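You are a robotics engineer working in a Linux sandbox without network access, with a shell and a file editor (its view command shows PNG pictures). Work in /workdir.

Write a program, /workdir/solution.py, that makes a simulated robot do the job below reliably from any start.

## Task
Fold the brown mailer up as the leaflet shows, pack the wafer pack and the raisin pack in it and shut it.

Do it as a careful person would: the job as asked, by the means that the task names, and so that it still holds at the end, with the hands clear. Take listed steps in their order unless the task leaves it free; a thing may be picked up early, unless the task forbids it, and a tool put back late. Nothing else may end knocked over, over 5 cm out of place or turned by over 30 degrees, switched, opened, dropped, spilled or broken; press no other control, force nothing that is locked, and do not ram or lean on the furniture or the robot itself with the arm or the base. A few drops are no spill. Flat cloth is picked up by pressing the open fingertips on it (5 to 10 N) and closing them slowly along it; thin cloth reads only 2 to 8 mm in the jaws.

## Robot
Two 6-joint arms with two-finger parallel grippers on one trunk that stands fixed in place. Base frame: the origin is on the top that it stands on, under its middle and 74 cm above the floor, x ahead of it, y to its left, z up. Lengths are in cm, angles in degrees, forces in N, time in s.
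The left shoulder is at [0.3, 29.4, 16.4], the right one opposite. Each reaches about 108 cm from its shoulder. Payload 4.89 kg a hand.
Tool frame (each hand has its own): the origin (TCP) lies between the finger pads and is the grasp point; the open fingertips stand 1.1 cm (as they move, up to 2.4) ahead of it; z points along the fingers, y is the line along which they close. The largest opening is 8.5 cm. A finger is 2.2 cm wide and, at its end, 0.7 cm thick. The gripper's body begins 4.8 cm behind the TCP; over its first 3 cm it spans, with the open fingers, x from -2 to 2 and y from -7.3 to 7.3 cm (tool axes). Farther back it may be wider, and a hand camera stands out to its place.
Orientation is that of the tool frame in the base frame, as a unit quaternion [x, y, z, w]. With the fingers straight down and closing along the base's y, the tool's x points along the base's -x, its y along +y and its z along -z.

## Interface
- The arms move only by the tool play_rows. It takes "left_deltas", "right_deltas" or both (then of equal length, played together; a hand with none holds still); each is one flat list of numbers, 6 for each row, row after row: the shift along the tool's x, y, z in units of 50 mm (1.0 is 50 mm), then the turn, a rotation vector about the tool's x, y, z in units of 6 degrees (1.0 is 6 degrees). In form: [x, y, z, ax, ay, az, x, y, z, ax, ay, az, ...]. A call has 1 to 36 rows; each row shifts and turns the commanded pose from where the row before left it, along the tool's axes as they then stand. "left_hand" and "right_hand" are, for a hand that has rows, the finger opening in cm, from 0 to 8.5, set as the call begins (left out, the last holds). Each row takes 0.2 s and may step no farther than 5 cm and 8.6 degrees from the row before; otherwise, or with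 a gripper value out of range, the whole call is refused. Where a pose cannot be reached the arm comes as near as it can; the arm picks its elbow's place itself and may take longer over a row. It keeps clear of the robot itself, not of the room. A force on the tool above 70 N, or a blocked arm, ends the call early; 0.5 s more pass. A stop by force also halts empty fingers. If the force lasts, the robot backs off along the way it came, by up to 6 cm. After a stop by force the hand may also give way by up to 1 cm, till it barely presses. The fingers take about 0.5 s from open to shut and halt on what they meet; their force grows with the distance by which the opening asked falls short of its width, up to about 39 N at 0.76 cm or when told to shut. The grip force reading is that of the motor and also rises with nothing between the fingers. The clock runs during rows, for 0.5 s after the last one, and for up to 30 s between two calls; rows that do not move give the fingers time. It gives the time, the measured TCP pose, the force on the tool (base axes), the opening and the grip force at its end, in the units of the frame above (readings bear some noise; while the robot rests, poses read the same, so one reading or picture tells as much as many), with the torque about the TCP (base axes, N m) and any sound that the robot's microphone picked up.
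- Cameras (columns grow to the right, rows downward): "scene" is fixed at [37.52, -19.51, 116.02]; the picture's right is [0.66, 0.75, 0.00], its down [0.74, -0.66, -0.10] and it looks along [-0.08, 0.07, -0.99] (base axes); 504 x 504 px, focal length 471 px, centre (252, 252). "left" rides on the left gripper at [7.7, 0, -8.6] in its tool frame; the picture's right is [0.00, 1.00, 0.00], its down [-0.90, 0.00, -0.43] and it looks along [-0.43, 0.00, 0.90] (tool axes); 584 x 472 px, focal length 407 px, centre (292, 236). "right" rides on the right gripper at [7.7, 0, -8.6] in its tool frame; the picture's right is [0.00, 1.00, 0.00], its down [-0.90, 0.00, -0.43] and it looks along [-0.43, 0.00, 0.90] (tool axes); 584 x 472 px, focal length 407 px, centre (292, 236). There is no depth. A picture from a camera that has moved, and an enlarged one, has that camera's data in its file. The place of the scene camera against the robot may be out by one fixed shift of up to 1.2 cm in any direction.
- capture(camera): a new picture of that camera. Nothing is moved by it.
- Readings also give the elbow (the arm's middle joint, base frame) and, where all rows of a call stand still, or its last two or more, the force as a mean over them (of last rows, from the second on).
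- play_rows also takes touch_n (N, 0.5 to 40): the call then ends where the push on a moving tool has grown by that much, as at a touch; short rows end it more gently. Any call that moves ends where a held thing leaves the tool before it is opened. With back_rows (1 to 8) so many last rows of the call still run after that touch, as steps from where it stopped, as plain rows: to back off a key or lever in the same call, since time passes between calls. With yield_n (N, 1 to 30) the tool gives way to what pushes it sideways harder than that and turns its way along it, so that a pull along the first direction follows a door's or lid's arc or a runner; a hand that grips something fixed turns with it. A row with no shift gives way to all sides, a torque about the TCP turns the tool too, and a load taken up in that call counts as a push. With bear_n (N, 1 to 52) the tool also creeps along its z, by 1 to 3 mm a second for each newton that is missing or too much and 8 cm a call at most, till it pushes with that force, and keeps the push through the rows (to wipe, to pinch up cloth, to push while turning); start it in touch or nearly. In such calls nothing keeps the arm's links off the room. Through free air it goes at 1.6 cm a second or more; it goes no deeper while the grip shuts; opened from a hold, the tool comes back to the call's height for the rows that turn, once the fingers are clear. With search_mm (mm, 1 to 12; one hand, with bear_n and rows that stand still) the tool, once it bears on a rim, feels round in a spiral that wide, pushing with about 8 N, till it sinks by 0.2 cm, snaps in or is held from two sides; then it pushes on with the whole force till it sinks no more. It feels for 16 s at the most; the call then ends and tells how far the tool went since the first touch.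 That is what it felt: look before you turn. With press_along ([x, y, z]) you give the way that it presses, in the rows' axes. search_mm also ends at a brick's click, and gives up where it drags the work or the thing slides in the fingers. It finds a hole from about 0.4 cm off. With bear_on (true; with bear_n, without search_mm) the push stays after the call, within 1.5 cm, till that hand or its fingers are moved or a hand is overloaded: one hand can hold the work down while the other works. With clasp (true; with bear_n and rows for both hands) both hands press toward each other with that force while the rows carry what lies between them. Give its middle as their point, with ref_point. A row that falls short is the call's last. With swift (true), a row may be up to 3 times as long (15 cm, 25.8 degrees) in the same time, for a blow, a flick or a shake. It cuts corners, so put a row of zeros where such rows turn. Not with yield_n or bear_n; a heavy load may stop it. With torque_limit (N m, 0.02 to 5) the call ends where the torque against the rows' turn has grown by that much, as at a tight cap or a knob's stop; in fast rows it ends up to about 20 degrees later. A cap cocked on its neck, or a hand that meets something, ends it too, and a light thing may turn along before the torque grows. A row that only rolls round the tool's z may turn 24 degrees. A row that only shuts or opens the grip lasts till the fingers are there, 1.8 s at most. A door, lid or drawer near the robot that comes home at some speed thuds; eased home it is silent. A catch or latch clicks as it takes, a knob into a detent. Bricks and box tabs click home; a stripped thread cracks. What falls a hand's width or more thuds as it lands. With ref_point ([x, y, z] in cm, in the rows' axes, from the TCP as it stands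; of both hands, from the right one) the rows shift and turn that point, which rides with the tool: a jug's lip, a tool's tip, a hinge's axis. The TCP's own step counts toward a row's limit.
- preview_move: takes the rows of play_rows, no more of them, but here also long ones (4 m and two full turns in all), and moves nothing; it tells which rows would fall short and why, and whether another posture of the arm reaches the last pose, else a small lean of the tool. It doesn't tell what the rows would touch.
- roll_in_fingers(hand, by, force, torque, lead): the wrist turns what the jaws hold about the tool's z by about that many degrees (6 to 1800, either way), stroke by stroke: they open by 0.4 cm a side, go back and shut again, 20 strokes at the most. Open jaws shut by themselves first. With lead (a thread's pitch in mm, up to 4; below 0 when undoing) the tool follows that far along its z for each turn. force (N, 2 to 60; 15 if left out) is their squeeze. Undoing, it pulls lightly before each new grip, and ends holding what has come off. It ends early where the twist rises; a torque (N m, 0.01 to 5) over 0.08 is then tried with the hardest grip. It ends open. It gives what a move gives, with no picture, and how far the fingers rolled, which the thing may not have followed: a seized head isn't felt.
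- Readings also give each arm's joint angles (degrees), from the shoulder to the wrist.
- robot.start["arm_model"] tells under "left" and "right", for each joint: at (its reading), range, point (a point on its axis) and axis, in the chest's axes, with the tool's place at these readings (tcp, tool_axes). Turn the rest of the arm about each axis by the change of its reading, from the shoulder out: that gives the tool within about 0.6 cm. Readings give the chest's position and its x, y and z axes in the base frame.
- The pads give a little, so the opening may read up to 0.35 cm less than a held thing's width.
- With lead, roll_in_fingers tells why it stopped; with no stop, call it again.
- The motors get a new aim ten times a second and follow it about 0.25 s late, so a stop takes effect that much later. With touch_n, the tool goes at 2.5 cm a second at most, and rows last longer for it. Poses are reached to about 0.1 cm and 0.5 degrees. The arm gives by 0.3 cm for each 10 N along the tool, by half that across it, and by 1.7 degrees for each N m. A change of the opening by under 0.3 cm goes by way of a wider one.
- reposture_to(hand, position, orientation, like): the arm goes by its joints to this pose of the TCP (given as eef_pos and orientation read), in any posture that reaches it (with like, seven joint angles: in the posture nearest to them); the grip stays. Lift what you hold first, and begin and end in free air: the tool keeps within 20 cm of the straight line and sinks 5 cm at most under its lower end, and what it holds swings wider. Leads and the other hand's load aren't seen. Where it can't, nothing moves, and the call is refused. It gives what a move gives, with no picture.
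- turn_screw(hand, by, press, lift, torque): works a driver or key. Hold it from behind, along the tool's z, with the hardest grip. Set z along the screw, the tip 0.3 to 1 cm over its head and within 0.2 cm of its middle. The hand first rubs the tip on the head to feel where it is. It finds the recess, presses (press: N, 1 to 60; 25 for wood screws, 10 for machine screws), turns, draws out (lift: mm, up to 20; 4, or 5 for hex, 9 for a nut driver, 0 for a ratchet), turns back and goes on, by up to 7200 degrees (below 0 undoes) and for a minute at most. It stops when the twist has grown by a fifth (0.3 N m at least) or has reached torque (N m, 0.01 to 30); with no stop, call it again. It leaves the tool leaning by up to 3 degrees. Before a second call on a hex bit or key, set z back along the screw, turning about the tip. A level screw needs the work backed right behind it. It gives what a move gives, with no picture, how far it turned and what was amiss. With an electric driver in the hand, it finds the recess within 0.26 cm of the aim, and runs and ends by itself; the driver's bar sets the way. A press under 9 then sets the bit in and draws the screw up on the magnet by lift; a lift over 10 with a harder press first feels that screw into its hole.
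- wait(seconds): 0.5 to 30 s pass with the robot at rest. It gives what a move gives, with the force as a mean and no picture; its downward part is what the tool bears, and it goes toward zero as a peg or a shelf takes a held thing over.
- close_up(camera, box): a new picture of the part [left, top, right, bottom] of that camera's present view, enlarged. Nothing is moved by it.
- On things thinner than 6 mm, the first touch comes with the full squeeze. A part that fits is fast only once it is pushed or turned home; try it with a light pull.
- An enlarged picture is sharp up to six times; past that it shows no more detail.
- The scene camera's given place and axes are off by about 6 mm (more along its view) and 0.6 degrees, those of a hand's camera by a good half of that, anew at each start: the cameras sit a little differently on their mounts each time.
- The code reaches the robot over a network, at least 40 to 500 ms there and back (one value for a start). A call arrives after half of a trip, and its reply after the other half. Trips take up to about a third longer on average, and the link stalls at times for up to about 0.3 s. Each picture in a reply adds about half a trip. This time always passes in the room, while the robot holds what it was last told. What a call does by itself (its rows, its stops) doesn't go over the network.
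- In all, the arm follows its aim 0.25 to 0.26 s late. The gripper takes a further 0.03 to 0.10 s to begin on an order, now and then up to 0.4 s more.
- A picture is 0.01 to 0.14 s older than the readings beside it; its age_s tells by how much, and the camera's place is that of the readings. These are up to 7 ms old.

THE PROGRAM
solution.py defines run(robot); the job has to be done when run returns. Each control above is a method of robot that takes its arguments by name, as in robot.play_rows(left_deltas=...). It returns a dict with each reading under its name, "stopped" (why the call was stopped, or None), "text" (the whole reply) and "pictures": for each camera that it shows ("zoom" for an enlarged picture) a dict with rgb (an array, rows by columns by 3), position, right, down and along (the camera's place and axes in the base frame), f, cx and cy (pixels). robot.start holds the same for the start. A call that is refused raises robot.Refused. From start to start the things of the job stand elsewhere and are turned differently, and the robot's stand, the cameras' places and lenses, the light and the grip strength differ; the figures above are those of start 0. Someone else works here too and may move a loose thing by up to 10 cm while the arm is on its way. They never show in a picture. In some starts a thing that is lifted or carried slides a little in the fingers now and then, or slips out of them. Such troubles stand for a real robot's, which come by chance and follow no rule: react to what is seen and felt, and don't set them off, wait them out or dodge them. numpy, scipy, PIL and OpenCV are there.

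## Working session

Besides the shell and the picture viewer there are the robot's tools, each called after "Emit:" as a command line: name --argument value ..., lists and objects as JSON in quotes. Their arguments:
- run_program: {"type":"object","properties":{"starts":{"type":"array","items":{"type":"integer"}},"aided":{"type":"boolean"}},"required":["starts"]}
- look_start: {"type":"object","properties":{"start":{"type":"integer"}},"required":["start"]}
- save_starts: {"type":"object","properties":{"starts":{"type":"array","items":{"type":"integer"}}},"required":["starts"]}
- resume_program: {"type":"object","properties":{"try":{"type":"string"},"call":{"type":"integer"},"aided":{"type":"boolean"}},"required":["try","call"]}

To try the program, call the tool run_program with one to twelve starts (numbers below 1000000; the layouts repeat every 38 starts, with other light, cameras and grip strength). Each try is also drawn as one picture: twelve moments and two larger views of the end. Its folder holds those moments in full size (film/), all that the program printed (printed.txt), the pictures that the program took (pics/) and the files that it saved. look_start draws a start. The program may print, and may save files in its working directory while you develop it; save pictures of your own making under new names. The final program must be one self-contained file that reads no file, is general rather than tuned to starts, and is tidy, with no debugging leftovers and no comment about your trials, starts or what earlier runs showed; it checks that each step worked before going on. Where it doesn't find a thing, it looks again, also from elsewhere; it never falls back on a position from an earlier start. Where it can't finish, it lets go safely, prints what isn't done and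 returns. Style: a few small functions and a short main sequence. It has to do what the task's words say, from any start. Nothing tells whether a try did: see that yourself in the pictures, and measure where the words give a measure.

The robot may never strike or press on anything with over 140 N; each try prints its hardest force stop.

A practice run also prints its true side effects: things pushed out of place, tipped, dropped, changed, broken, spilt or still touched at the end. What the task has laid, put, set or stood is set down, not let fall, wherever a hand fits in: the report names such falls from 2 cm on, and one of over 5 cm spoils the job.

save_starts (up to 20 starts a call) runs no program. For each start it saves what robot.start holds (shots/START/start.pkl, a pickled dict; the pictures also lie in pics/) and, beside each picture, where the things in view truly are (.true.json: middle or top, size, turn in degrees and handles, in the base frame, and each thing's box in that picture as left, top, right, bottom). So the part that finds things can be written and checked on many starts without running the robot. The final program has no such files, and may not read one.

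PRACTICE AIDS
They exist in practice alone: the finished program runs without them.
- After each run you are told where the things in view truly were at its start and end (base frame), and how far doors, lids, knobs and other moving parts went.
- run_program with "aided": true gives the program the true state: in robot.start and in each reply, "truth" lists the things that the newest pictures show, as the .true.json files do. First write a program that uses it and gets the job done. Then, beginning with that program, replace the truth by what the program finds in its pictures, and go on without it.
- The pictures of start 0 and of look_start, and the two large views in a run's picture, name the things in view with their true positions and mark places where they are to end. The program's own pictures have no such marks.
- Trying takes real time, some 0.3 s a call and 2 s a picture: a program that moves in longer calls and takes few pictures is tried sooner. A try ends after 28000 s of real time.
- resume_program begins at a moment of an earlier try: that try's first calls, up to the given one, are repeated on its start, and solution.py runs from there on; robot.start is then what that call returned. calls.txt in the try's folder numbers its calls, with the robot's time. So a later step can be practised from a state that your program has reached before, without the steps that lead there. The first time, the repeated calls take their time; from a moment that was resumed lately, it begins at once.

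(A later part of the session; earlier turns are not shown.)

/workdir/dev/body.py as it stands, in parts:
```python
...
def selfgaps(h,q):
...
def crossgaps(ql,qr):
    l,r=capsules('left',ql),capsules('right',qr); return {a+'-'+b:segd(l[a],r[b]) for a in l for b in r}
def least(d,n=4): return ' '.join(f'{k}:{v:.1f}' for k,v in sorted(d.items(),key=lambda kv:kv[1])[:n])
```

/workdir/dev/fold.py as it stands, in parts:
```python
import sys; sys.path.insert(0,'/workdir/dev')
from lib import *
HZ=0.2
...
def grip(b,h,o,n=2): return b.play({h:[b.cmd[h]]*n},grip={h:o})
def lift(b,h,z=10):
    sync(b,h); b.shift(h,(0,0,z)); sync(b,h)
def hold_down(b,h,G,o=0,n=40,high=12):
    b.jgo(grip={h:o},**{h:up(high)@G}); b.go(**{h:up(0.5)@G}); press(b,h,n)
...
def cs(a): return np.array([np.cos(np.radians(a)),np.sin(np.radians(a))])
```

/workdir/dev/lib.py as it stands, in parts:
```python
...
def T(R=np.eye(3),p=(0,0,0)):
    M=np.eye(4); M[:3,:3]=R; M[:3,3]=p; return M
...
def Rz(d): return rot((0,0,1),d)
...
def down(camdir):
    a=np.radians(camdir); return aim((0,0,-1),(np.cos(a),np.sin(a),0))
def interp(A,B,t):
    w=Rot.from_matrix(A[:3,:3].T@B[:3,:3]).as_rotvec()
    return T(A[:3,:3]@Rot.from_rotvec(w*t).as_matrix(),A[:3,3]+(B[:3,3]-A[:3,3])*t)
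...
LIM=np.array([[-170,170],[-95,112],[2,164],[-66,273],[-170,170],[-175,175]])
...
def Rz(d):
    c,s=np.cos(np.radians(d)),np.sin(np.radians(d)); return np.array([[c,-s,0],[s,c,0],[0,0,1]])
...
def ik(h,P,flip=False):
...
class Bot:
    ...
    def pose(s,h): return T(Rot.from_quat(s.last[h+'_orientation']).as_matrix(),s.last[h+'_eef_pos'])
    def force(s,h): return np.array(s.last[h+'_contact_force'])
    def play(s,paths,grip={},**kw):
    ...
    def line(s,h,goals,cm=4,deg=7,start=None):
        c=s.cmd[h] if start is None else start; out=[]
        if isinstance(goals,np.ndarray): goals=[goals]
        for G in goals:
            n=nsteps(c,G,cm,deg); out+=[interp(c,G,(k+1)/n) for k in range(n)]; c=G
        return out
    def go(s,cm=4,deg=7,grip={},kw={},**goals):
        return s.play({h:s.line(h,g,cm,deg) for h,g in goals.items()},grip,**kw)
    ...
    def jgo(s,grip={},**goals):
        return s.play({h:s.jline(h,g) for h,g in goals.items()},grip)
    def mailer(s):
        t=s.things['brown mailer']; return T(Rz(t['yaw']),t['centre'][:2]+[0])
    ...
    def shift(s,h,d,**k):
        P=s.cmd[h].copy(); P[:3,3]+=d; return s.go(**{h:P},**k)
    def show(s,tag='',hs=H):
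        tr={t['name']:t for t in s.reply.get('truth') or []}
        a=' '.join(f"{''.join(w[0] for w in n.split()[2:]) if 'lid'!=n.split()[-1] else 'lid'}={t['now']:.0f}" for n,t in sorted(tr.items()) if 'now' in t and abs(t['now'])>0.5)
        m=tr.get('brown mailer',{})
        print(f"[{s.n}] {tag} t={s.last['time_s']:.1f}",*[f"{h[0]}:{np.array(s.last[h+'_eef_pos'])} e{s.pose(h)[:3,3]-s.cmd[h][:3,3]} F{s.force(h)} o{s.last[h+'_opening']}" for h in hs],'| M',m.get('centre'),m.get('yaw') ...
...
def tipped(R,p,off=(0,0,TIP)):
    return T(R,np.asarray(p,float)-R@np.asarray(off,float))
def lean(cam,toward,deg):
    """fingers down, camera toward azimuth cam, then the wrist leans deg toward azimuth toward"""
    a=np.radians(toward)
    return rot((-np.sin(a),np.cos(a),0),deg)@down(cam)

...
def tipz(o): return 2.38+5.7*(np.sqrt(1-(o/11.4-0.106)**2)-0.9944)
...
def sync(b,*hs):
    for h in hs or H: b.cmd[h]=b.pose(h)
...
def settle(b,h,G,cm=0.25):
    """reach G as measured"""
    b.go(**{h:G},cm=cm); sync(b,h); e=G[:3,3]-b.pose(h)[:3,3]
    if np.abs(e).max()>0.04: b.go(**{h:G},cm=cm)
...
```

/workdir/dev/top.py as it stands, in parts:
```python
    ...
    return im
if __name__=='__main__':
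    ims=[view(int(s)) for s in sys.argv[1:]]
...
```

View /tmp/w/a.png

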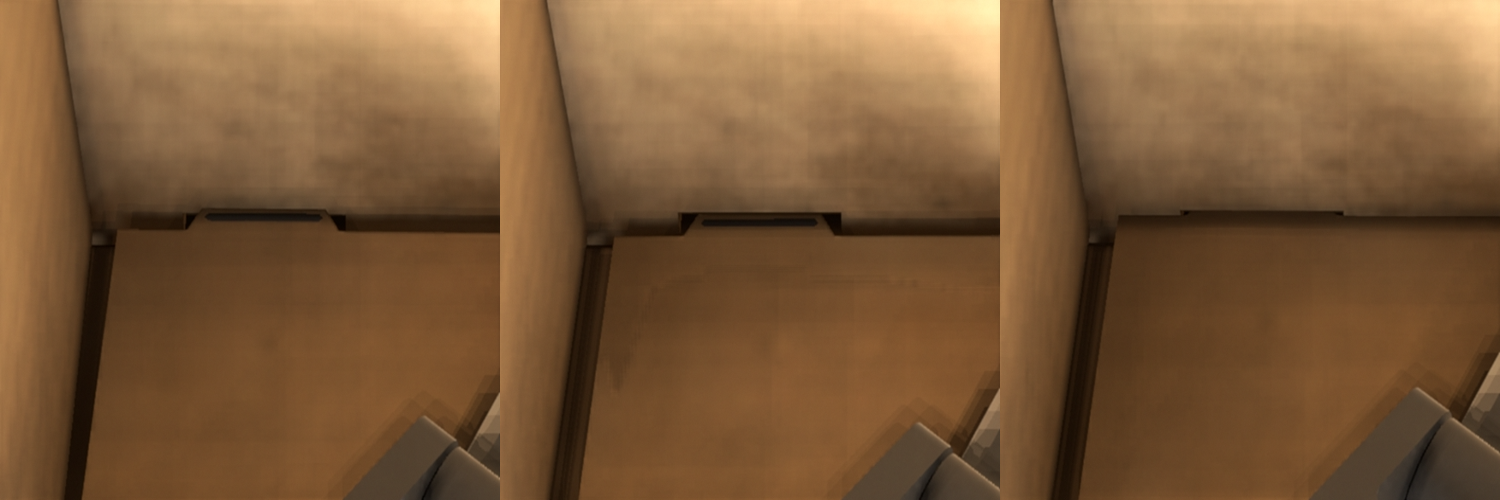

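```bash
cd /workdir; cat > dev/seq.py <<'EOF'
import sys; sys.path.insert(0,'/workdir/dev')
from fold import *
def flat(x,y,yaw): return T(Rz(yaw),(x,y,0))
def pad(F,c,p,ln=5,o=5,which=1):
    """tool across a crease: F has its origin on the crease and the flap along x; which: 1 outer tip, 0 middle, -1 inner tip at p=(x,z)"""
    R=lean(90*c,0,ln)
    return F@tipped(R,(p[0],0,p[1]),(0,which*o/2*np.sign(R[0,1]),tipz(o)))
def edge_at(F,c,hinge,L,th,lap=2.2,o=5):
    return pad(F,c,np.asarray(hinge)+0.15*cs(th-90)+L*cs(th)-lap*cs(max(th,85)),5,o)
def scoop(b,h,F,c,L,P=0.45):
    """lifts the flap's edge with one pad, then takes it anew 2.2 cm up the pad; returns F moved onto the felt crease"""
    b.jgo(grip={h:5},**{h:pad(F,c,(L+1.0,10))}); b.go(**{h:pad(F,c,(L+1.0,1.0))}); sync(b,h); settle(b,h,pad(F,c,(L+1.0,0.06)),0.15)
    r=b.go(**{h:pad(F,c,(L-1.0,0.06))},cm=0.15,kw=dict(touch_n=4))
    e=F[:3,0]@(b.pose(h)[:3,3]-pad(F,c,(L,0))[:3,3]); print('edge off',round(e,2),bool(r['stopped'])); F=F@T(p=(e,0,0))
    arc=lambda a,r=L-P:pad(F,c,(0,HZ)+r*cs(a)+0.16*cs(a-90))
    b.go(**{h:arc(0)},cm=0.2); b.show('pressed',[h])
    b.play({h:[arc(a) for a in (2,5,8,11,14,17,20,26,32,38,44,50,56,62,68)]}); b.show('arc',[h])
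    b.go(**{h:[arc(66,L+0.8),arc(45,L+1.3),arc(20,L+1.1),edge_at(F,c,(0,HZ),L,25)]},cm=1.5); b.show('again',[h])
    return F
def take(b,h,F,c,L):
    """from the scoop on to a pinch on the upright flap"""
    b.go(**{h:[edge_at(F,c,(0,HZ),L,a) for a in (37,50,62,74,85)]},cm=1); b.show('up',[h])
    G=pad(F,c,(0,HZ+L-2.6),0,0.3,0)
    b.go(**{h:[edge_at(F,c,(0,HZ),L,62),G]},cm=1); b.show('centred',[h]); grip(b,h,0,3); b.show('pinched',[h])
    return G
def hold_base(b,h,M,x,y,cam=-90,ln=0):
    G=M@tipped(lean(cam,cam,ln),(x,y,0.3+1.1*np.sin(np.radians(ln))),(0,0,tipz(8.5)))
    hold_down(b,h,G,8.5); b.show('held',[h])
EOF
cat > /tmp/w/c1.py <<'EOF'
import sys; sys.path.insert(0,'/workdir/dev')
from seq import *
from body import *
def rep(tag,**G):
    q={h:ik(h,g) for h,g in G.items()}
    s=tag
    for h in q:
        if q[h] is None: s+=f' {h} NONE'; continue
        bad=((q[h]<LIM[:,0]+3)|(q[h]>LIM[:,1]-2)).any()
        s+=f" | {h[0]} {np.round(q[h]).astype(int)}{' BAD' if bad else ''} {least(selfgaps(h,q[h]),2)}"
    if len(q)==2 and all(v is not None for v in q.values()): s+=' X '+least(crossgaps(q['left'],q['right']),1)
    print(s)
def hb(M,x,y,cam=-90,ln=0): return M@tipped(lean(cam,cam,ln),(x,y,0.3),(0,0,1.1))
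if __name__=='__main__':
    L=flat(27,10.5,83.5)
    for X0 in (0,4):
      for c in (1,-1):
        F=L@flat(X0,22.89,90)
        rep(f'flap X0={X0} c={c}',left=pad(F,c,(6.66,0)),right=hb(L,-4,0,-90,15))
        for lam in (40,75):
            p=17.24*cs(lam); F=L@T(Rz(90),(X0,5.65+p[0],p[1])); rep(f'  lam {lam}',left=pad(F,c,(0,3.3),0,0.3,0),right=hb(L,-4,0,-90,15))
        S=flat(25,0,90)
        for lam in (75,120,162):
            p=17.24*cs(lam); F=S@T(Rz(90),(X0,5.65+p[0],p[1])); rep(f'  S lam {lam}',left=pad(F,c,(0,3.3),0,0.3,0),right=hb(S,-20.5,0,180,0))
EOF
python3 /tmp/w/c1.py
```

```text
flap X0=0 c=1 | l [ 79  -8 154 147  95 162] cam-foot:-0.8 cam-post:1.9 | r [  46   24  114  129   78 -128] g-f2:13.1 f1-post:13.3 X palm-g:20.2
  lam 40 | l [ 59 -30 138 108  90 142] cam-post:4.7 w2-post:8.7 | r [  46   24  114  129   78 -128] g-f2:13.1 f1-post:13.3 X palm-w2:13.3
  lam 75 | l [ 46 -27 128 102  90 129] g-f2:11.7 cam-post:12.4 | r [  46   24  114  129   78 -128] g-f2:13.1 f1-post:13.3 X cam-w2:6.4
  S lam 75 | l [ 60  -9 116 108  90 150] palm-post:6.4 w2-post:6.9 | r [ 21  -8 155 147  90 -69] w2-u2:6.5 w1-sh:7.0 X cam-w2:10.4
  S lam 120 | l [ 46  -2 113 111  90 136] g-f2:11.7 w2-post:15.8 | r [ 21  -8 155 147  90 -69] w2-u2:6.5 w1-sh:7.0 X cam-w3:7.0
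  S lam 162 | l [ 40  11 115 126  90 130] g-f2:11.7 palm-f2:18.3 | r [ 21  -8 155 147  90 -69] w2-u2:6.5 w1-sh:7.0 X cam-w2:10.3
flap X0=0 c=-1 | l [ 79  -8 154 147  95 -18] g-foot:4.9 w3-foot:6.2 | r [  46   24  114  129   78 -128] g-f2:13.1 f1-post:13.3 X palm-g:20.2
  lam 40 | l [ 59 -30 138 108  90 -38] w2-post:8.7 w3-post:9.1 | r [  46   24  114  129   78 -128] g-f2:13.1 f1-post:13.3 X palm-w2:13.3
  lam 75 | l [ 46 -27 128 102  90 -51] cam-f2:10.9 g-f2:11.7 | r [  46   24  114  129   78 -128] g-f2:13.1 f1-post:13.3 X palm-w2:6.5
  S lam 75 | l [ 60  -9 116 108  90 -30] palm-post:6.4 w2-post:6.9 | r [ 21  -8 155 147  90 -69] w2-u2:6.5 w1-sh:7.0 X palm-w3:15.1
  S lam 120 | l [ 46  -2 113 111  90 -44] cam-f2:11.0 g-f2:11.7 | r [ 21  -8 155 147  90 -69] w2-u2:6.5 w1-sh:7.0 X g-w2:12.7
  S lam 162 | l [ 40  11 115 126  90 -50] cam-f2:11.0 g-f2:11.7 | r [ 21  -8 155 147  90 -69] w2-u2:6.5 w1-sh:7.0 X w3-w2:14.4
flap X0=4 c=1 | l [ 76 -17 159 144  95 159] cam-foot:2.9 w1-sh:3.9 | r [  46   24  114  129   78 -128] g-f2:13.1 f1-post:13.3 X palm-g:21.1
  lam 40 | l [ 52 -39 141 103  90 136] cam-post:7.6 g-f2:11.7 | r [  46   24  114  129   78 -128] g-f2:13.1 f1-post:13.3 X cam-w2:14.7
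  lam 75 | l [ 39 -33 131  98  90 122] g-f2:11.7 cam-post:14.1 | r [  46   24  114  129   78 -128] g-f2:13.1 f1-post:13.3 X cam-w2:8.3
  S lam 75 | l [ 57 -15 121 106  90 147] palm-post:7.1 w2-post:8.6 | r [ 21  -8 155 147  90 -69] w2-u2:6.5 w1-sh:7.0 X cam-w3:13.8
  S lam 120 | l [ 42  -7 117 111  90 132] g-f2:11.7 w2-post:16.9 | r [ 21  -8 155 147  90 -69] w2-u2:6.5 w1-sh:7.0 X cam-w2:10.8
  S lam 162 | l [ 36   7 120 127  90 126] g-f2:11.7 palm-f2:18.3 | r [ 21  -8 155 147  90 -69] w2-u2:6.5 w1-sh:7.0 X cam-w2:13.5
flap X0=4 c=-1 | l [ 76 -17 159 144  95 -21] w1-sh:3.9 w2-u2:4.0 | r [  46   24  114  129   78 -128] g-f2:13.1 f1-post:13.3 X palm-g:21.1
  lam 40 | l [ 52 -39 141 103  90 -44] cam-u1:10.8 cam-f2:11.0 | r [  46   24  114  129   78 -128] g-f2:13.1 f1-post:13.3 X palm-w3:15.3
  lam 75 | l [ 39 -33 131  98  90 -58] cam-f2:11.0 g-f2:11.7 | r [  46   24  114  129   78 -128] g-f2:13.1 f1-post:13.3 X palm-w2:8.9
  S lam 75 | l [ 57 -15 121 106  90 -33] palm-post:7.1 w2-post:8.6 | r [ 21  -8 155 147  90 -69] w2-u2:6.5 w1-sh:7.0 X g-w3:18.9
  S lam 120 | l [ 42  -7 117 111  90 -48] cam-f2:11.0 g-f2:11.7 | r [ 21  -8 155 147  90 -69] w2-u2:6.5 w1-sh:7.0 X g-w2:16.7
  S lam 162 | l [ 36   7 120 127  90 -54] cam-f2:11.0 g-f2:11.7 | r [ 21  -8 155 147  90 -69] w2-u2:6.5 w1-sh:7.0 X w3-w2:18.1
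```

```bash
cd /workdir; cat > solution.py <<'EOF'
import sys; sys.path.insert(0,'/workdir/dev')
from seq import *
def run(robot):
    b=Bot(robot); M=b.mailer(); b.show('start'); A,B='right','left'
    b.jgo(right=T(down(-90),(38,-35,25)))
    hold_base(b,B,M,2,6,0,20)
    F=scoop(b,A,M@flat(-5,-5.65,-90),-1,6.22,0.35); G=take(b,A,F,-1,6.22)
    lift(b,B,12); b.jgo(left=T(down(90),(25,22,25)))
    L=flat(27,10.5,83.5); b.go(right=L@np.linalg.inv(M)@G,cm=1.5,deg=4); b.show('at L')
    grip(b,A,4); b.shift(A,(0,0,9)); L=b.mailer(); A,B=B,A
    hold_base(b,B,L,-3,0,-90,15)
    F=scoop(b,A,L@flat(1,22.89,90),-1,5.66,0.35); G=take(b,A,F,-1,5.66)
    K=lambda M,lam:M@T(p=(0,*(17.24*cs(lam)-(17.24,0))))@np.linalg.inv(L)@G
    for lam in (10,20,35,55,75):
        b.go(left=K(L,lam),cm=1.0); b.show(f'lam {lam}',[A])
    lift(b,B,12); b.jgo(right=T(down(-90),(30,-22,25)))
    S=flat(25,0,90); b.go(left=K(S,75),cm=1.5,deg=4); b.show('at S')
EOF
```

```text
(no output)
```

Emit:
run_program --starts '[1]' --aided true

```text
start 1: the program ran to its end; ended at 52 s after 26 calls; force stops 0; side effects: mailer is still touched; picture: runs/050_start1/film.png
truly, at the start (base frame, cm): brown mailer middle [21.0, 3.2, 0.2], turned 86.0 degrees; wafer pack middle [19.1, -32.2, 0.9], turned 162.0 degrees; brown mailer inside top [20.6, 3.2, 0.3], turned 86.0 degrees; raisin pack middle [12.1, 28.7, 0.9], turned 75.0 degrees; brown mailer left front ear middle [28.7, -9.0, 0.2], turned to -0.0 degrees (shut 90.0, open 0.0)
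truly, at the end (base frame, cm): brown mailer middle [21.0, 3.3, 0.2], turned 86.0 degrees; wafer pack middle [19.1, -32.2, 0.9], turned 162.0 degrees; brown mailer inside top [20.6, 3.3, 0.3], turned 86.0 degrees; raisin pack middle [12.1, 28.7, 0.9], turned 75.0 degrees; brown mailer front wall middle [29.7, 2.6, 0.4], turned to 5.4 degrees (shut 90.0, open 0.0); brown mailer left outer wall middle [20.0, -9.2, 0.2], turned to 0.1 degrees (shut 90.0, open 0.0); brown mailer back wall middle [12.2, 3.9, 0.2], turned to 0.0 degrees (shut 90.0, open 0.0); brown mailer left front ear middle [28.7, -8.9, 0.4], turned to -0.0 degrees (shut 90.0, open 0.0); brown mailer left back ear middle [11.5, -7.5, 0.2], turned to 0.1 degrees (shut 90.0, open 0.0); brown mailer lid middle [3.6, 4.6, 0.2], turned to 0.1 degrees (shut 90.0, open 0.0); brown mailer right outer wall middle [21.9, 15.7, 0.2], turned to 0.0 degrees (shut 90.0, open 0.0); brown mailer tuck flap middle [-4.7, 5.2, 0.2], turned to -0.0 degrees (shut 90.0, open 0.0); brown mailer left inner wall middle [19.5, -16.1, 0.2], turned to -0.0 degrees (shut 90.0, open 0.0); brown mailer right front ear middle [30.5, 14.1, 0.4], turned to 0.0 degrees (shut 90.0, open 0.0); brown mailer right back ear middle [13.2, 15.4, 0.2], turned to 0.1 degrees (shut 90.0, open 0.0); brown mailer right lid wing middle [4.4, 15.1, 0.2], turned to 0.2 degrees (shut 90.0, open 0.0)
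truly, parts that move: brown mailer left front ear turns from 90 (shut) to 0 (open) degrees: -0 at the start, -0 to -0 on the way, -0 at the end; brown mailer left inner wall turns from 90 (shut) to 0 (open) degrees: 0 at the start, 0 to 0 on the way, -0 at the end; brown mailer left wall top turns from 90 (shut) to 0 (open) degrees: 0 at the start, 0 to 0 on the way, -0 at the end; brown mailer left outer wall turns from 90 (shut) to 0 (open) degrees: -0 at the start, -0 to 0.1 on the way, 0.1 at the end; brown mailer back wall turns from 90 (shut) to 0 (open) degrees: -0 at the start, -0 to -0 on the way, 0 at the end; brown mailer right back ear turns from 90 (shut) to 0 (open) degrees: 0 at the start, 0 to 0.1 on the way, 0.1 at the end; brown mailer right outer wall turns from 90 (shut) to 0 (open) degrees: -0 at the start, -0 to -0 on the way, 0 at the end; brown mailer lid turns from 90 (shut) to 0 (open) degrees: -0 at the start, -0 to 0.1 on the way, 0.1 at the end
[0] start t=0.0 l:[40.74 63.56 36.1 ] e[0. 0. 0.] F[ 0.5 -0.1  0.9] o8.51 r:[ 54.98 -24.04  32.11] e[0. 0. 0.] F[-0.6  0.7 -0.9] o8.51 | M [21.0, 3.2, 0.2] 86.0 0 
[5] held t=12.2 l:[15.15  5.97  1.58] e[0. 0. 0.] F[-4.9  2.5 41.1] o8.61 | M [21.0, 3.2, 0.2] 86.0 0 
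edge off -0.04 True
[11] pressed t=22.6 r:[30.07 -2.52  2.37] e[ 0.27 -0.09  0.03] F[ 7.3 -3.8 -0.6] o5.12 | M [21.0, 3.1, 0.2] 86.0 0 
[12] arc t=26.2 r:[26.39 -2.16  7.81] e[ 0.11  0.02 -0.07] F[ 0.6  0.4 -0.1] o5.03 | M [21.0, 3.1, 0.2] 86.0 0 fw=6
[13] again t=28.4 r:[29.57 -2.46  2.85] e[ 0.13 -0.06  0.05] F[ 0.1 -0.3  1.5] o5.04 | M [21.0, 3.1, 0.2] 86.0 0 fw=2
[14] up t=31.0 r:[24.54 -2.08  6.52] e[ 0.1  -0.03  0.03] F[-0.1  0.6 -0.1] o5.02 | M [21.0, 3.1, 0.2] 85.0 0 fw=5
[15] centred t=32.5 r:[26.3  -2.25  6.28] e[ 0.05 -0.07  0.07] F[-0.9  0.1 -0.7] o5.02 | M [21.0, 3.1, 0.2] 85.0 0 fw=5
[16] pinched t=34.0 r:[26.31 -2.26  6.28] e[ 0.06 -0.08  0.07] F[-0.4 -0.3 -0.5] o0.0 | M [21.0, 3.1, 0.2] 85.0 0 fw=5
[19] at L t=39.0 l:[25.38 21.86 25.3 ] e[ 0.38 -0.14  0.3 ] F[-0.4  0.1  0.7] o8.52 r:[32.02  4.87  6.26] e[ 0.01 -0.03  0.05] F[-0.3 -0.4 -0.2] o0.0 | M [21.0, 3.2, 0.2] 86.0 0 fw=5
[25] held t=49.4 r:[21.11  0.16  1.53] e[0. 0. 0.] F[-9.5 -7.2 39.2] o8.61 | M [21.0, 3.3, 0.2] 86.0 0 fw=5
   ! left hand out of reach, approached as far as the arm can: row 11 (row 11: the arm would meet the robot's body; short by 3.9 cm and 1.0 degrees)
[26] FAIL t=52.2 l:[ 1.36  5.55 15.09] e[ 7.47 -0.55  2.79] F[-0.3  0.6  0.1] o5.04 r:[21.12  0.18  1.52] e[ 0.01  0.02 -0.01] F[-7.5 -4.8 39.4] o8.61 | M [21.0, 3.3, 0.2] 86.0 0 fw=5
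```

```bash
cd /workdir; python3 - <<'EOF'
s=open('dev/seq.py').read()
s=s.replace("""    arc=lambda a,r=L-P:pad(F,c,(0,HZ)+r*cs(a)+0.16*cs(a-90))
    b.go(**{h:arc(0)},cm=0.2); b.show('pressed',[h])
    b.play({h:[arc(a) for a in""","""    arc=lambda a,r:pad(F,c,(0,HZ)+r*cs(a)+0.16*cs(a-90))
    for _ in range(3):
        b.play({h:b.line(h,arc(0,L-P),0.2)+[arc(0,L-P)]*2}); f=b.force(h)@F[:3,0]; b.show(f'pressed {P:.2f}',[h])
        if f>N-2.5: break
        P=min(P*N/max(f,1),P+0.5)
    b.play({h:[arc(a,L-np.interp(a,(30,68),(P,0.7*P))) for a in""").replace("def scoop(b,h,F,c,L,P=0.45)","def scoop(b,h,F,c,L,P=0.5,N=14)")
s=s.replace("b.show('pinched',[h])\n","b.show('pinched',[h])\n    assert b.last[h+'_opening']>0.1\n")
open('dev/seq.py','w').write(s)
s=open('solution.py').read().replace(',0.35)',')'); open('solution.py','w').write(s)
EOF
```

```text
(no output)
```

Emit:
run_program --starts '[1]' --aided true

```text
start 1: the program ran to its end; ended at 90 s after 46 calls; force stops 0; side effects: mailer flap is still touched; picture: runs/051_start1/film.png
truly, at the start (base frame, cm): brown mailer middle [21.0, 3.2, 0.2], turned 86.0 degrees; wafer pack middle [19.1, -32.2, 0.9], turned 162.0 degrees; brown mailer inside top [20.6, 3.2, 0.3], turned 86.0 degrees; raisin pack middle [12.1, 28.7, 0.9], turned 75.0 degrees; brown mailer left front ear middle [28.7, -9.0, 0.2], turned to -0.0 degrees (shut 90.0, open 0.0)
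truly, at the end (base frame, cm): brown mailer middle [30.5, 0.0, 1.8], turned 90.0 degrees; wafer pack middle [19.1, -32.2, 0.9], turned 162.0 degrees; brown mailer inside top [30.2, 0.0, 2.0], turned 90.0 degrees; brown mailer tuck flap middle [14.1, 0.0, 19.5], turned to 38.6 degrees (shut 90.0, open 0.0); brown mailer lid middle [17.5, 0.0, 12.4], turned to 1.9 degrees (shut 90.0, open 0.0); brown mailer right lid wing middle [17.5, 10.5, 12.4], turned to 0.2 degrees (shut 90.0, open 0.0); brown mailer left lid wing middle [16.4, -10.1, 11.5], turned to -37.5 degrees (shut 90.0, open 0.0); brown mailer back wall middle [23.0, 0.0, 5.7], turned to 32.9 degrees (shut 90.0, open 0.0); brown mailer right back ear middle [23.1, 11.5, 5.6], turned to 0.2 degrees (shut 90.0, open 0.0); brown mailer left back ear middle [23.2, -11.5, 5.6], turned to 0.1 degrees (shut 90.0, open 0.0); brown mailer left inner wall middle [30.6, -19.4, 1.9], turned to -0.0 degrees (shut 90.0, open 0.0); brown mailer left wall top middle [30.6, -16.0, 1.8], turned to 0.0 degrees (shut 90.0, open 0.0); brown mailer left outer wall middle [30.6, -12.5, 1.8], turned to 0.6 degrees (shut 90.0, open 0.0); brown mailer left front ear middle [38.5, -11.5, 1.8], turned to -0.0 degrees (shut 90.0, open 0.0); brown mailer right outer wall middle [30.5, 12.5, 1.8], turned to 0.1 degrees (shut 90.0, open 0.0); brown mailer right wall top middle [30.5, 16.0, 1.8], turned to -0.0 degrees (shut 90.0, open 0.0)
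truly, parts that move: brown mailer left front ear turns from 90 (shut) to 0 (open) degrees: -0 at the start, -0 to -0 on the way, -0 at the end; brown mailer left inner wall turns from 90 (shut) to 0 (open) degrees: 0 at the start, 0 to 0 on the way, -0 at the end; brown mailer left wall top turns from 90 (shut) to 0 (open) degrees: 0 at the start, 0 to 0 on the way, 0 at the end; brown mailer left outer wall turns from 90 (shut) to 0 (open) degrees: -0 at the start, -0 to 0.7 on the way, 0.6 at the end; brown mailer back wall turns from 90 (shut) to 0 (open) degrees: -0 at the start, -0 to 67 on the way, 32.9 at the end; brown mailer right back ear turns from 90 (shut) to 0 (open) degrees: 0 at the start, 0 to 0.2 on the way, 0.2 at the end; brown mailer right outer wall turns from 90 (shut) to 0 (open) degrees: -0 at the start, -0 to 0.2 on the way, 0.1 at the end; brown mailer lid turns from 90 (shut) to 0 (open) degrees: -0 at the start, -0 to 6.9 on the way, 1.9 at the end
] e[-0.05 -0.04  0.14] F[ 2.  -0.1 -1.6] o5.05 | M [21.0, 3.1, 0.2] 85.0 0 fw=68
[16] pinched t=35.0 r:[26.23 -2.22  6.46] e[-0.   -0.04  0.25] F[0.6 3.2 3.4] o0.32 | M [21.0, 3.1, 0.2] 85.0 0 fw=90
[19] at L t=40.0 l:[25.25 21.88 25.23] e[ 0.25 -0.12  0.23] F[ 0.1 -0.2 -0.3] o8.54 r:[31.94  4.88  6.45] e[-0.05 -0.02  0.24] F[-1.3 -1.8  4.4] o0.33 | M [26.8, 10.4, 0.2] 84.0 0 fw=89
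[25] held t=50.3 r:[24.65  7.58  1.51] e[0. 0. 0.] F[-8.6 -7.6 39.6] o8.59 | M [24.8, 10.6, 0.2] 83.0 0 fw=50
edge off 0.8 True
[31] pressed 0.50 t=60.5 l:[-1.36 15.34  2.35] e[-0.01  0.06  0.01] F[-3.  -0.2  3.8] o5.07 | M [24.9, 10.6, 0.2] 83.0 0 fw=50
[32] pressed 1.00 t=62.0 l:[-0.98 15.3   2.33] e[-0.13  0.09 -0.01] F[-3.5  0.4  4.2] o5.07 | M [24.9, 10.6, 0.2] 83.0 0 fw=50
[33] pressed 1.50 t=63.6 l:[-0.69 15.3   2.28] e[-0.33  0.15 -0.06] F[-14.1   2.3   5.9] o5.26 | M [25.0, 10.6, 0.2] 82.0 0 fw=50
[34] arc t=67.2 l:[ 1.67 15.05  6.7 ] e[-0.24  0.22 -0.01] F[-8.9  7.4  6.6] o5.18 | M [25.3, 10.6, 0.2] 82.0 0 fw=50 tf=51
[35] again t=69.4 l:[-1.02 15.25  2.47] e[ 0.17 -0.01 -0.09] F[0.2 0.6 0.1] o5.02 | M [25.3, 10.6, 0.2] 82.0 0 fw=50 tf=20
[36] up t=72.0 l:[ 3.31 14.72  5.92] e[-0.01  0.09 -0.01] F[-3.5 -0.6  2. ] o5.09 | M [25.3, 10.6, 0.2] 82.0 0 fw=50 tf=71
[37] centred t=73.4 l:[ 1.42 15.04  5.62] e[-0.06  0.15 -0.03] F[-0.8  0.6  0.4] o5.02 | M [25.3, 10.6, 0.2] 82.0 0 bw=2 fw=50 lid=2 tf=44
[38] pinched t=75.0 l:[ 1.93 14.9   5.84] e[0.45 0.01 0.19] F[12.7 -1.7  3. ] o0.53 | M [25.2, 10.6, 0.2] 82.0 0 fw=50 tf=81
[39] lam 10 t=76.4 l:[ 2.28 14.87  8.62] e[ 0.54  0.02 -0.03] F[14.9 -4.5 -2.4] o0.4 | M [25.1, 10.7, 0.2] 82.0 0 bw=7 fw=50 lid=4 tf=73
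[40] lam 20 t=77.8 l:[ 2.93 14.89 10.66] e[ 0.42  0.15 -0.89] F[ 12.   -3.3 -25.9] o0.38 | M [25.1, 10.7, 0.2] 82.0 0 bw=12 fw=50 llw=-34 low=1 lid=6 tf=68
[41] lam 35 t=79.4 l:[ 4.89 14.57 15.2 ] e[ 0.33  0.12 -0.34] F[12.3 -2.6 -8.8] o0.38 | M [25.1, 10.9, 0.2] 83.0 0 bw=30 fw=50 llw=-76 low=1 lid=4 tf=52
[42] lam 55 t=81.2 l:[ 8.91 14.04 19.45] e[ 0.15  0.18 -0.33] F[  7.1  -1.6 -10.6] o0.34 | M [25.1, 10.9, 0.2] 83.0 0 bw=48 fw=50 llw=-38 low=1 lid=7 tf=34
[43] lam 75 t=83.0 l:[14.12 13.35 22.22] e[-0.01  0.24 -0.09] F[ 0.8  4.2 -5.4] o0.34 | M [25.1, 10.8, 0.2] 83.0 0 bw=67 fw=50 llw=-38 low=1 lid=7 tf=16
[46] at S t=89.6 l:[14.05  1.16 22.4 ] e[-0.03  0.16  0.09] F[-0.1  0.3  0.8] o0.3 r:[ 30.   -21.93  25.19] e[-0.    0.07  0.19] F[-0.7  0.4 -0.8] o8.53 | M [30.5, 0.0, 1.8] 90.0 16 bw=33 llw=-38 low=1 lid=2 tf=39
```

```bash
cd /workdir; ls; ls dev; ls runs | tail -20; cat solution.py; cat dev/seq.py
```

```text
dev
pics
runs
shots
solution.py
start0
__pycache__
body.py
fold.py
geo.py
lay.py
lib.py
seq.py
sheet.py
top.py
032_start1
033_start1
034_start1
035_start1
036_start1
037_start1
038_start1
039_start1
040_start1
041_start1
042_start1
043_start1
044_start1
045_start1
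046_start1
047_start1
048_start1
049_start1
050_start1
051_start1
import sys; sys.path.insert(0,'/workdir/dev')
from seq import *
def run(robot):
    b=Bot(robot); M=b.mailer(); b.show('start'); A,B='right','left'
    b.jgo(right=T(down(-90),(38,-35,25)))
    hold_base(b,B,M,2,6,0,20)
    F=scoop(b,A,M@flat(-5,-5.65,-90),-1,6.22); G=take(b,A,F,-1,6.22)
    lift(b,B,12); b.jgo(left=T(down(90),(25,22,25)))
    L=flat(27,10.5,83.5); b.go(right=L@np.linalg.inv(M)@G,cm=1.5,deg=4); b.show('at L')
    grip(b,A,4); b.shift(A,(0,0,9)); L=b.mailer(); A,B=B,A
    hold_base(b,B,L,-3,0,-90,15)
    F=scoop(b,A,L@flat(1,22.89,90),-1,5.66); G=take(b,A,F,-1,5.66)
    K=lambda M,lam:M@T(p=(0,*(17.24*cs(lam)-(17.24,0))))@np.linalg.inv(L)@G
    for lam in (10,20,35,55,75):
        b.go(left=K(L,lam),cm=1.0); b.show(f'lam {lam}',[A])
    lift(b,B,12); b.jgo(right=T(down(-90),(30,-22,25)))
    S=flat(25,0,90); b.go(left=K(S,75),cm=1.5,deg=4); b.show('at S')
import sys; sys.path.insert(0,'/workdir/dev')
from fold import *
def flat(x,y,yaw): return T(Rz(yaw),(x,y,0))
def pad(F,c,p,ln=5,o=5,which=1):
    """tool across a crease: F has its origin on the crease and the flap along x; which: 1 outer tip, 0 middle, -1 inner tip at p=(x,z)"""
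    R=lean(90*c,0,ln)
    return F@tipped(R,(p[0],0,p[1]),(0,which*o/2*np.sign(R[0,1]),tipz(o)))
def edge_at(F,c,hinge,L,th,lap=2.2,o=5):
    return pad(F,c,np.asarray(hinge)+0.15*cs(th-90)+L*cs(th)-lap*cs(max(th,85)),5,o)
def scoop(b,h,F,c,L,P=0.5,N=14):
    """lifts the flap's edge with one pad, then takes it anew 2.2 cm up the pad; returns F moved onto the felt crease"""
    b.jgo(grip={h:5},**{h:pad(F,c,(L+1.0,10))}); b.go(**{h:pad(F,c,(L+1.0,1.0))}); sync(b,h); settle(b,h,pad(F,c,(L+1.0,0.06)),0.15)
    r=b.go(**{h:pad(F,c,(L-1.0,0.06))},cm=0.15,kw=dict(touch_n=4))
    e=F[:3,0]@(b.pose(h)[:3,3]-pad(F,c,(L,0))[:3,3]); print('edge off',round(e,2),bool(r['stopped'])); F=F@T(p=(e,0,0))
    arc=lambda a,r:pad(F,c,(0,HZ)+r*cs(a)+0.16*cs(a-90))
    for _ in range(3):
        b.play({h:b.line(h,arc(0,L-P),0.2)+[arc(0,L-P)]*2}); f=b.force(h)@F[:3,0]; b.show(f'pressed {P:.2f}',[h])
        if f>N-2.5: break
        P=min(P*N/max(f,1),P+0.5)
    b.play({h:[arc(a,L-np.interp(a,(30,68),(P,0.7*P))) for a in (2,5,8,11,14,17,20,26,32,38,44,50,56,62,68)]}); b.show('arc',[h])
    b.go(**{h:[arc(66,L+0.8),arc(45,L+1.3),arc(20,L+1.1),edge_at(F,c,(0,HZ),L,25)]},cm=1.5); b.show('again',[h])
    return F
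def take(b,h,F,c,L):
    """from the scoop on to a pinch on the upright flap"""
    b.go(**{h:[edge_at(F,c,(0,HZ),L,a) for a in (37,50,62,74,85)]},cm=1); b.show('up',[h])
    G=pad(F,c,(0,HZ+L-2.6),0,0.3,0)
    b.go(**{h:[edge_at(F,c,(0,HZ),L,62),G]},cm=1); b.show('centred',[h]); grip(b,h,0,3); b.show('pinched',[h])
    assert b.last[h+'_opening']>0.1
    return G
def hold_base(b,h,M,x,y,cam=-90,ln=0):
    G=M@tipped(lean(cam,cam,ln),(x,y,0.3+1.1*np.sin(np.radians(ln))),(0,0,tipz(8.5)))
    hold_down(b,h,G,8.5); b.show('held',[h])
```

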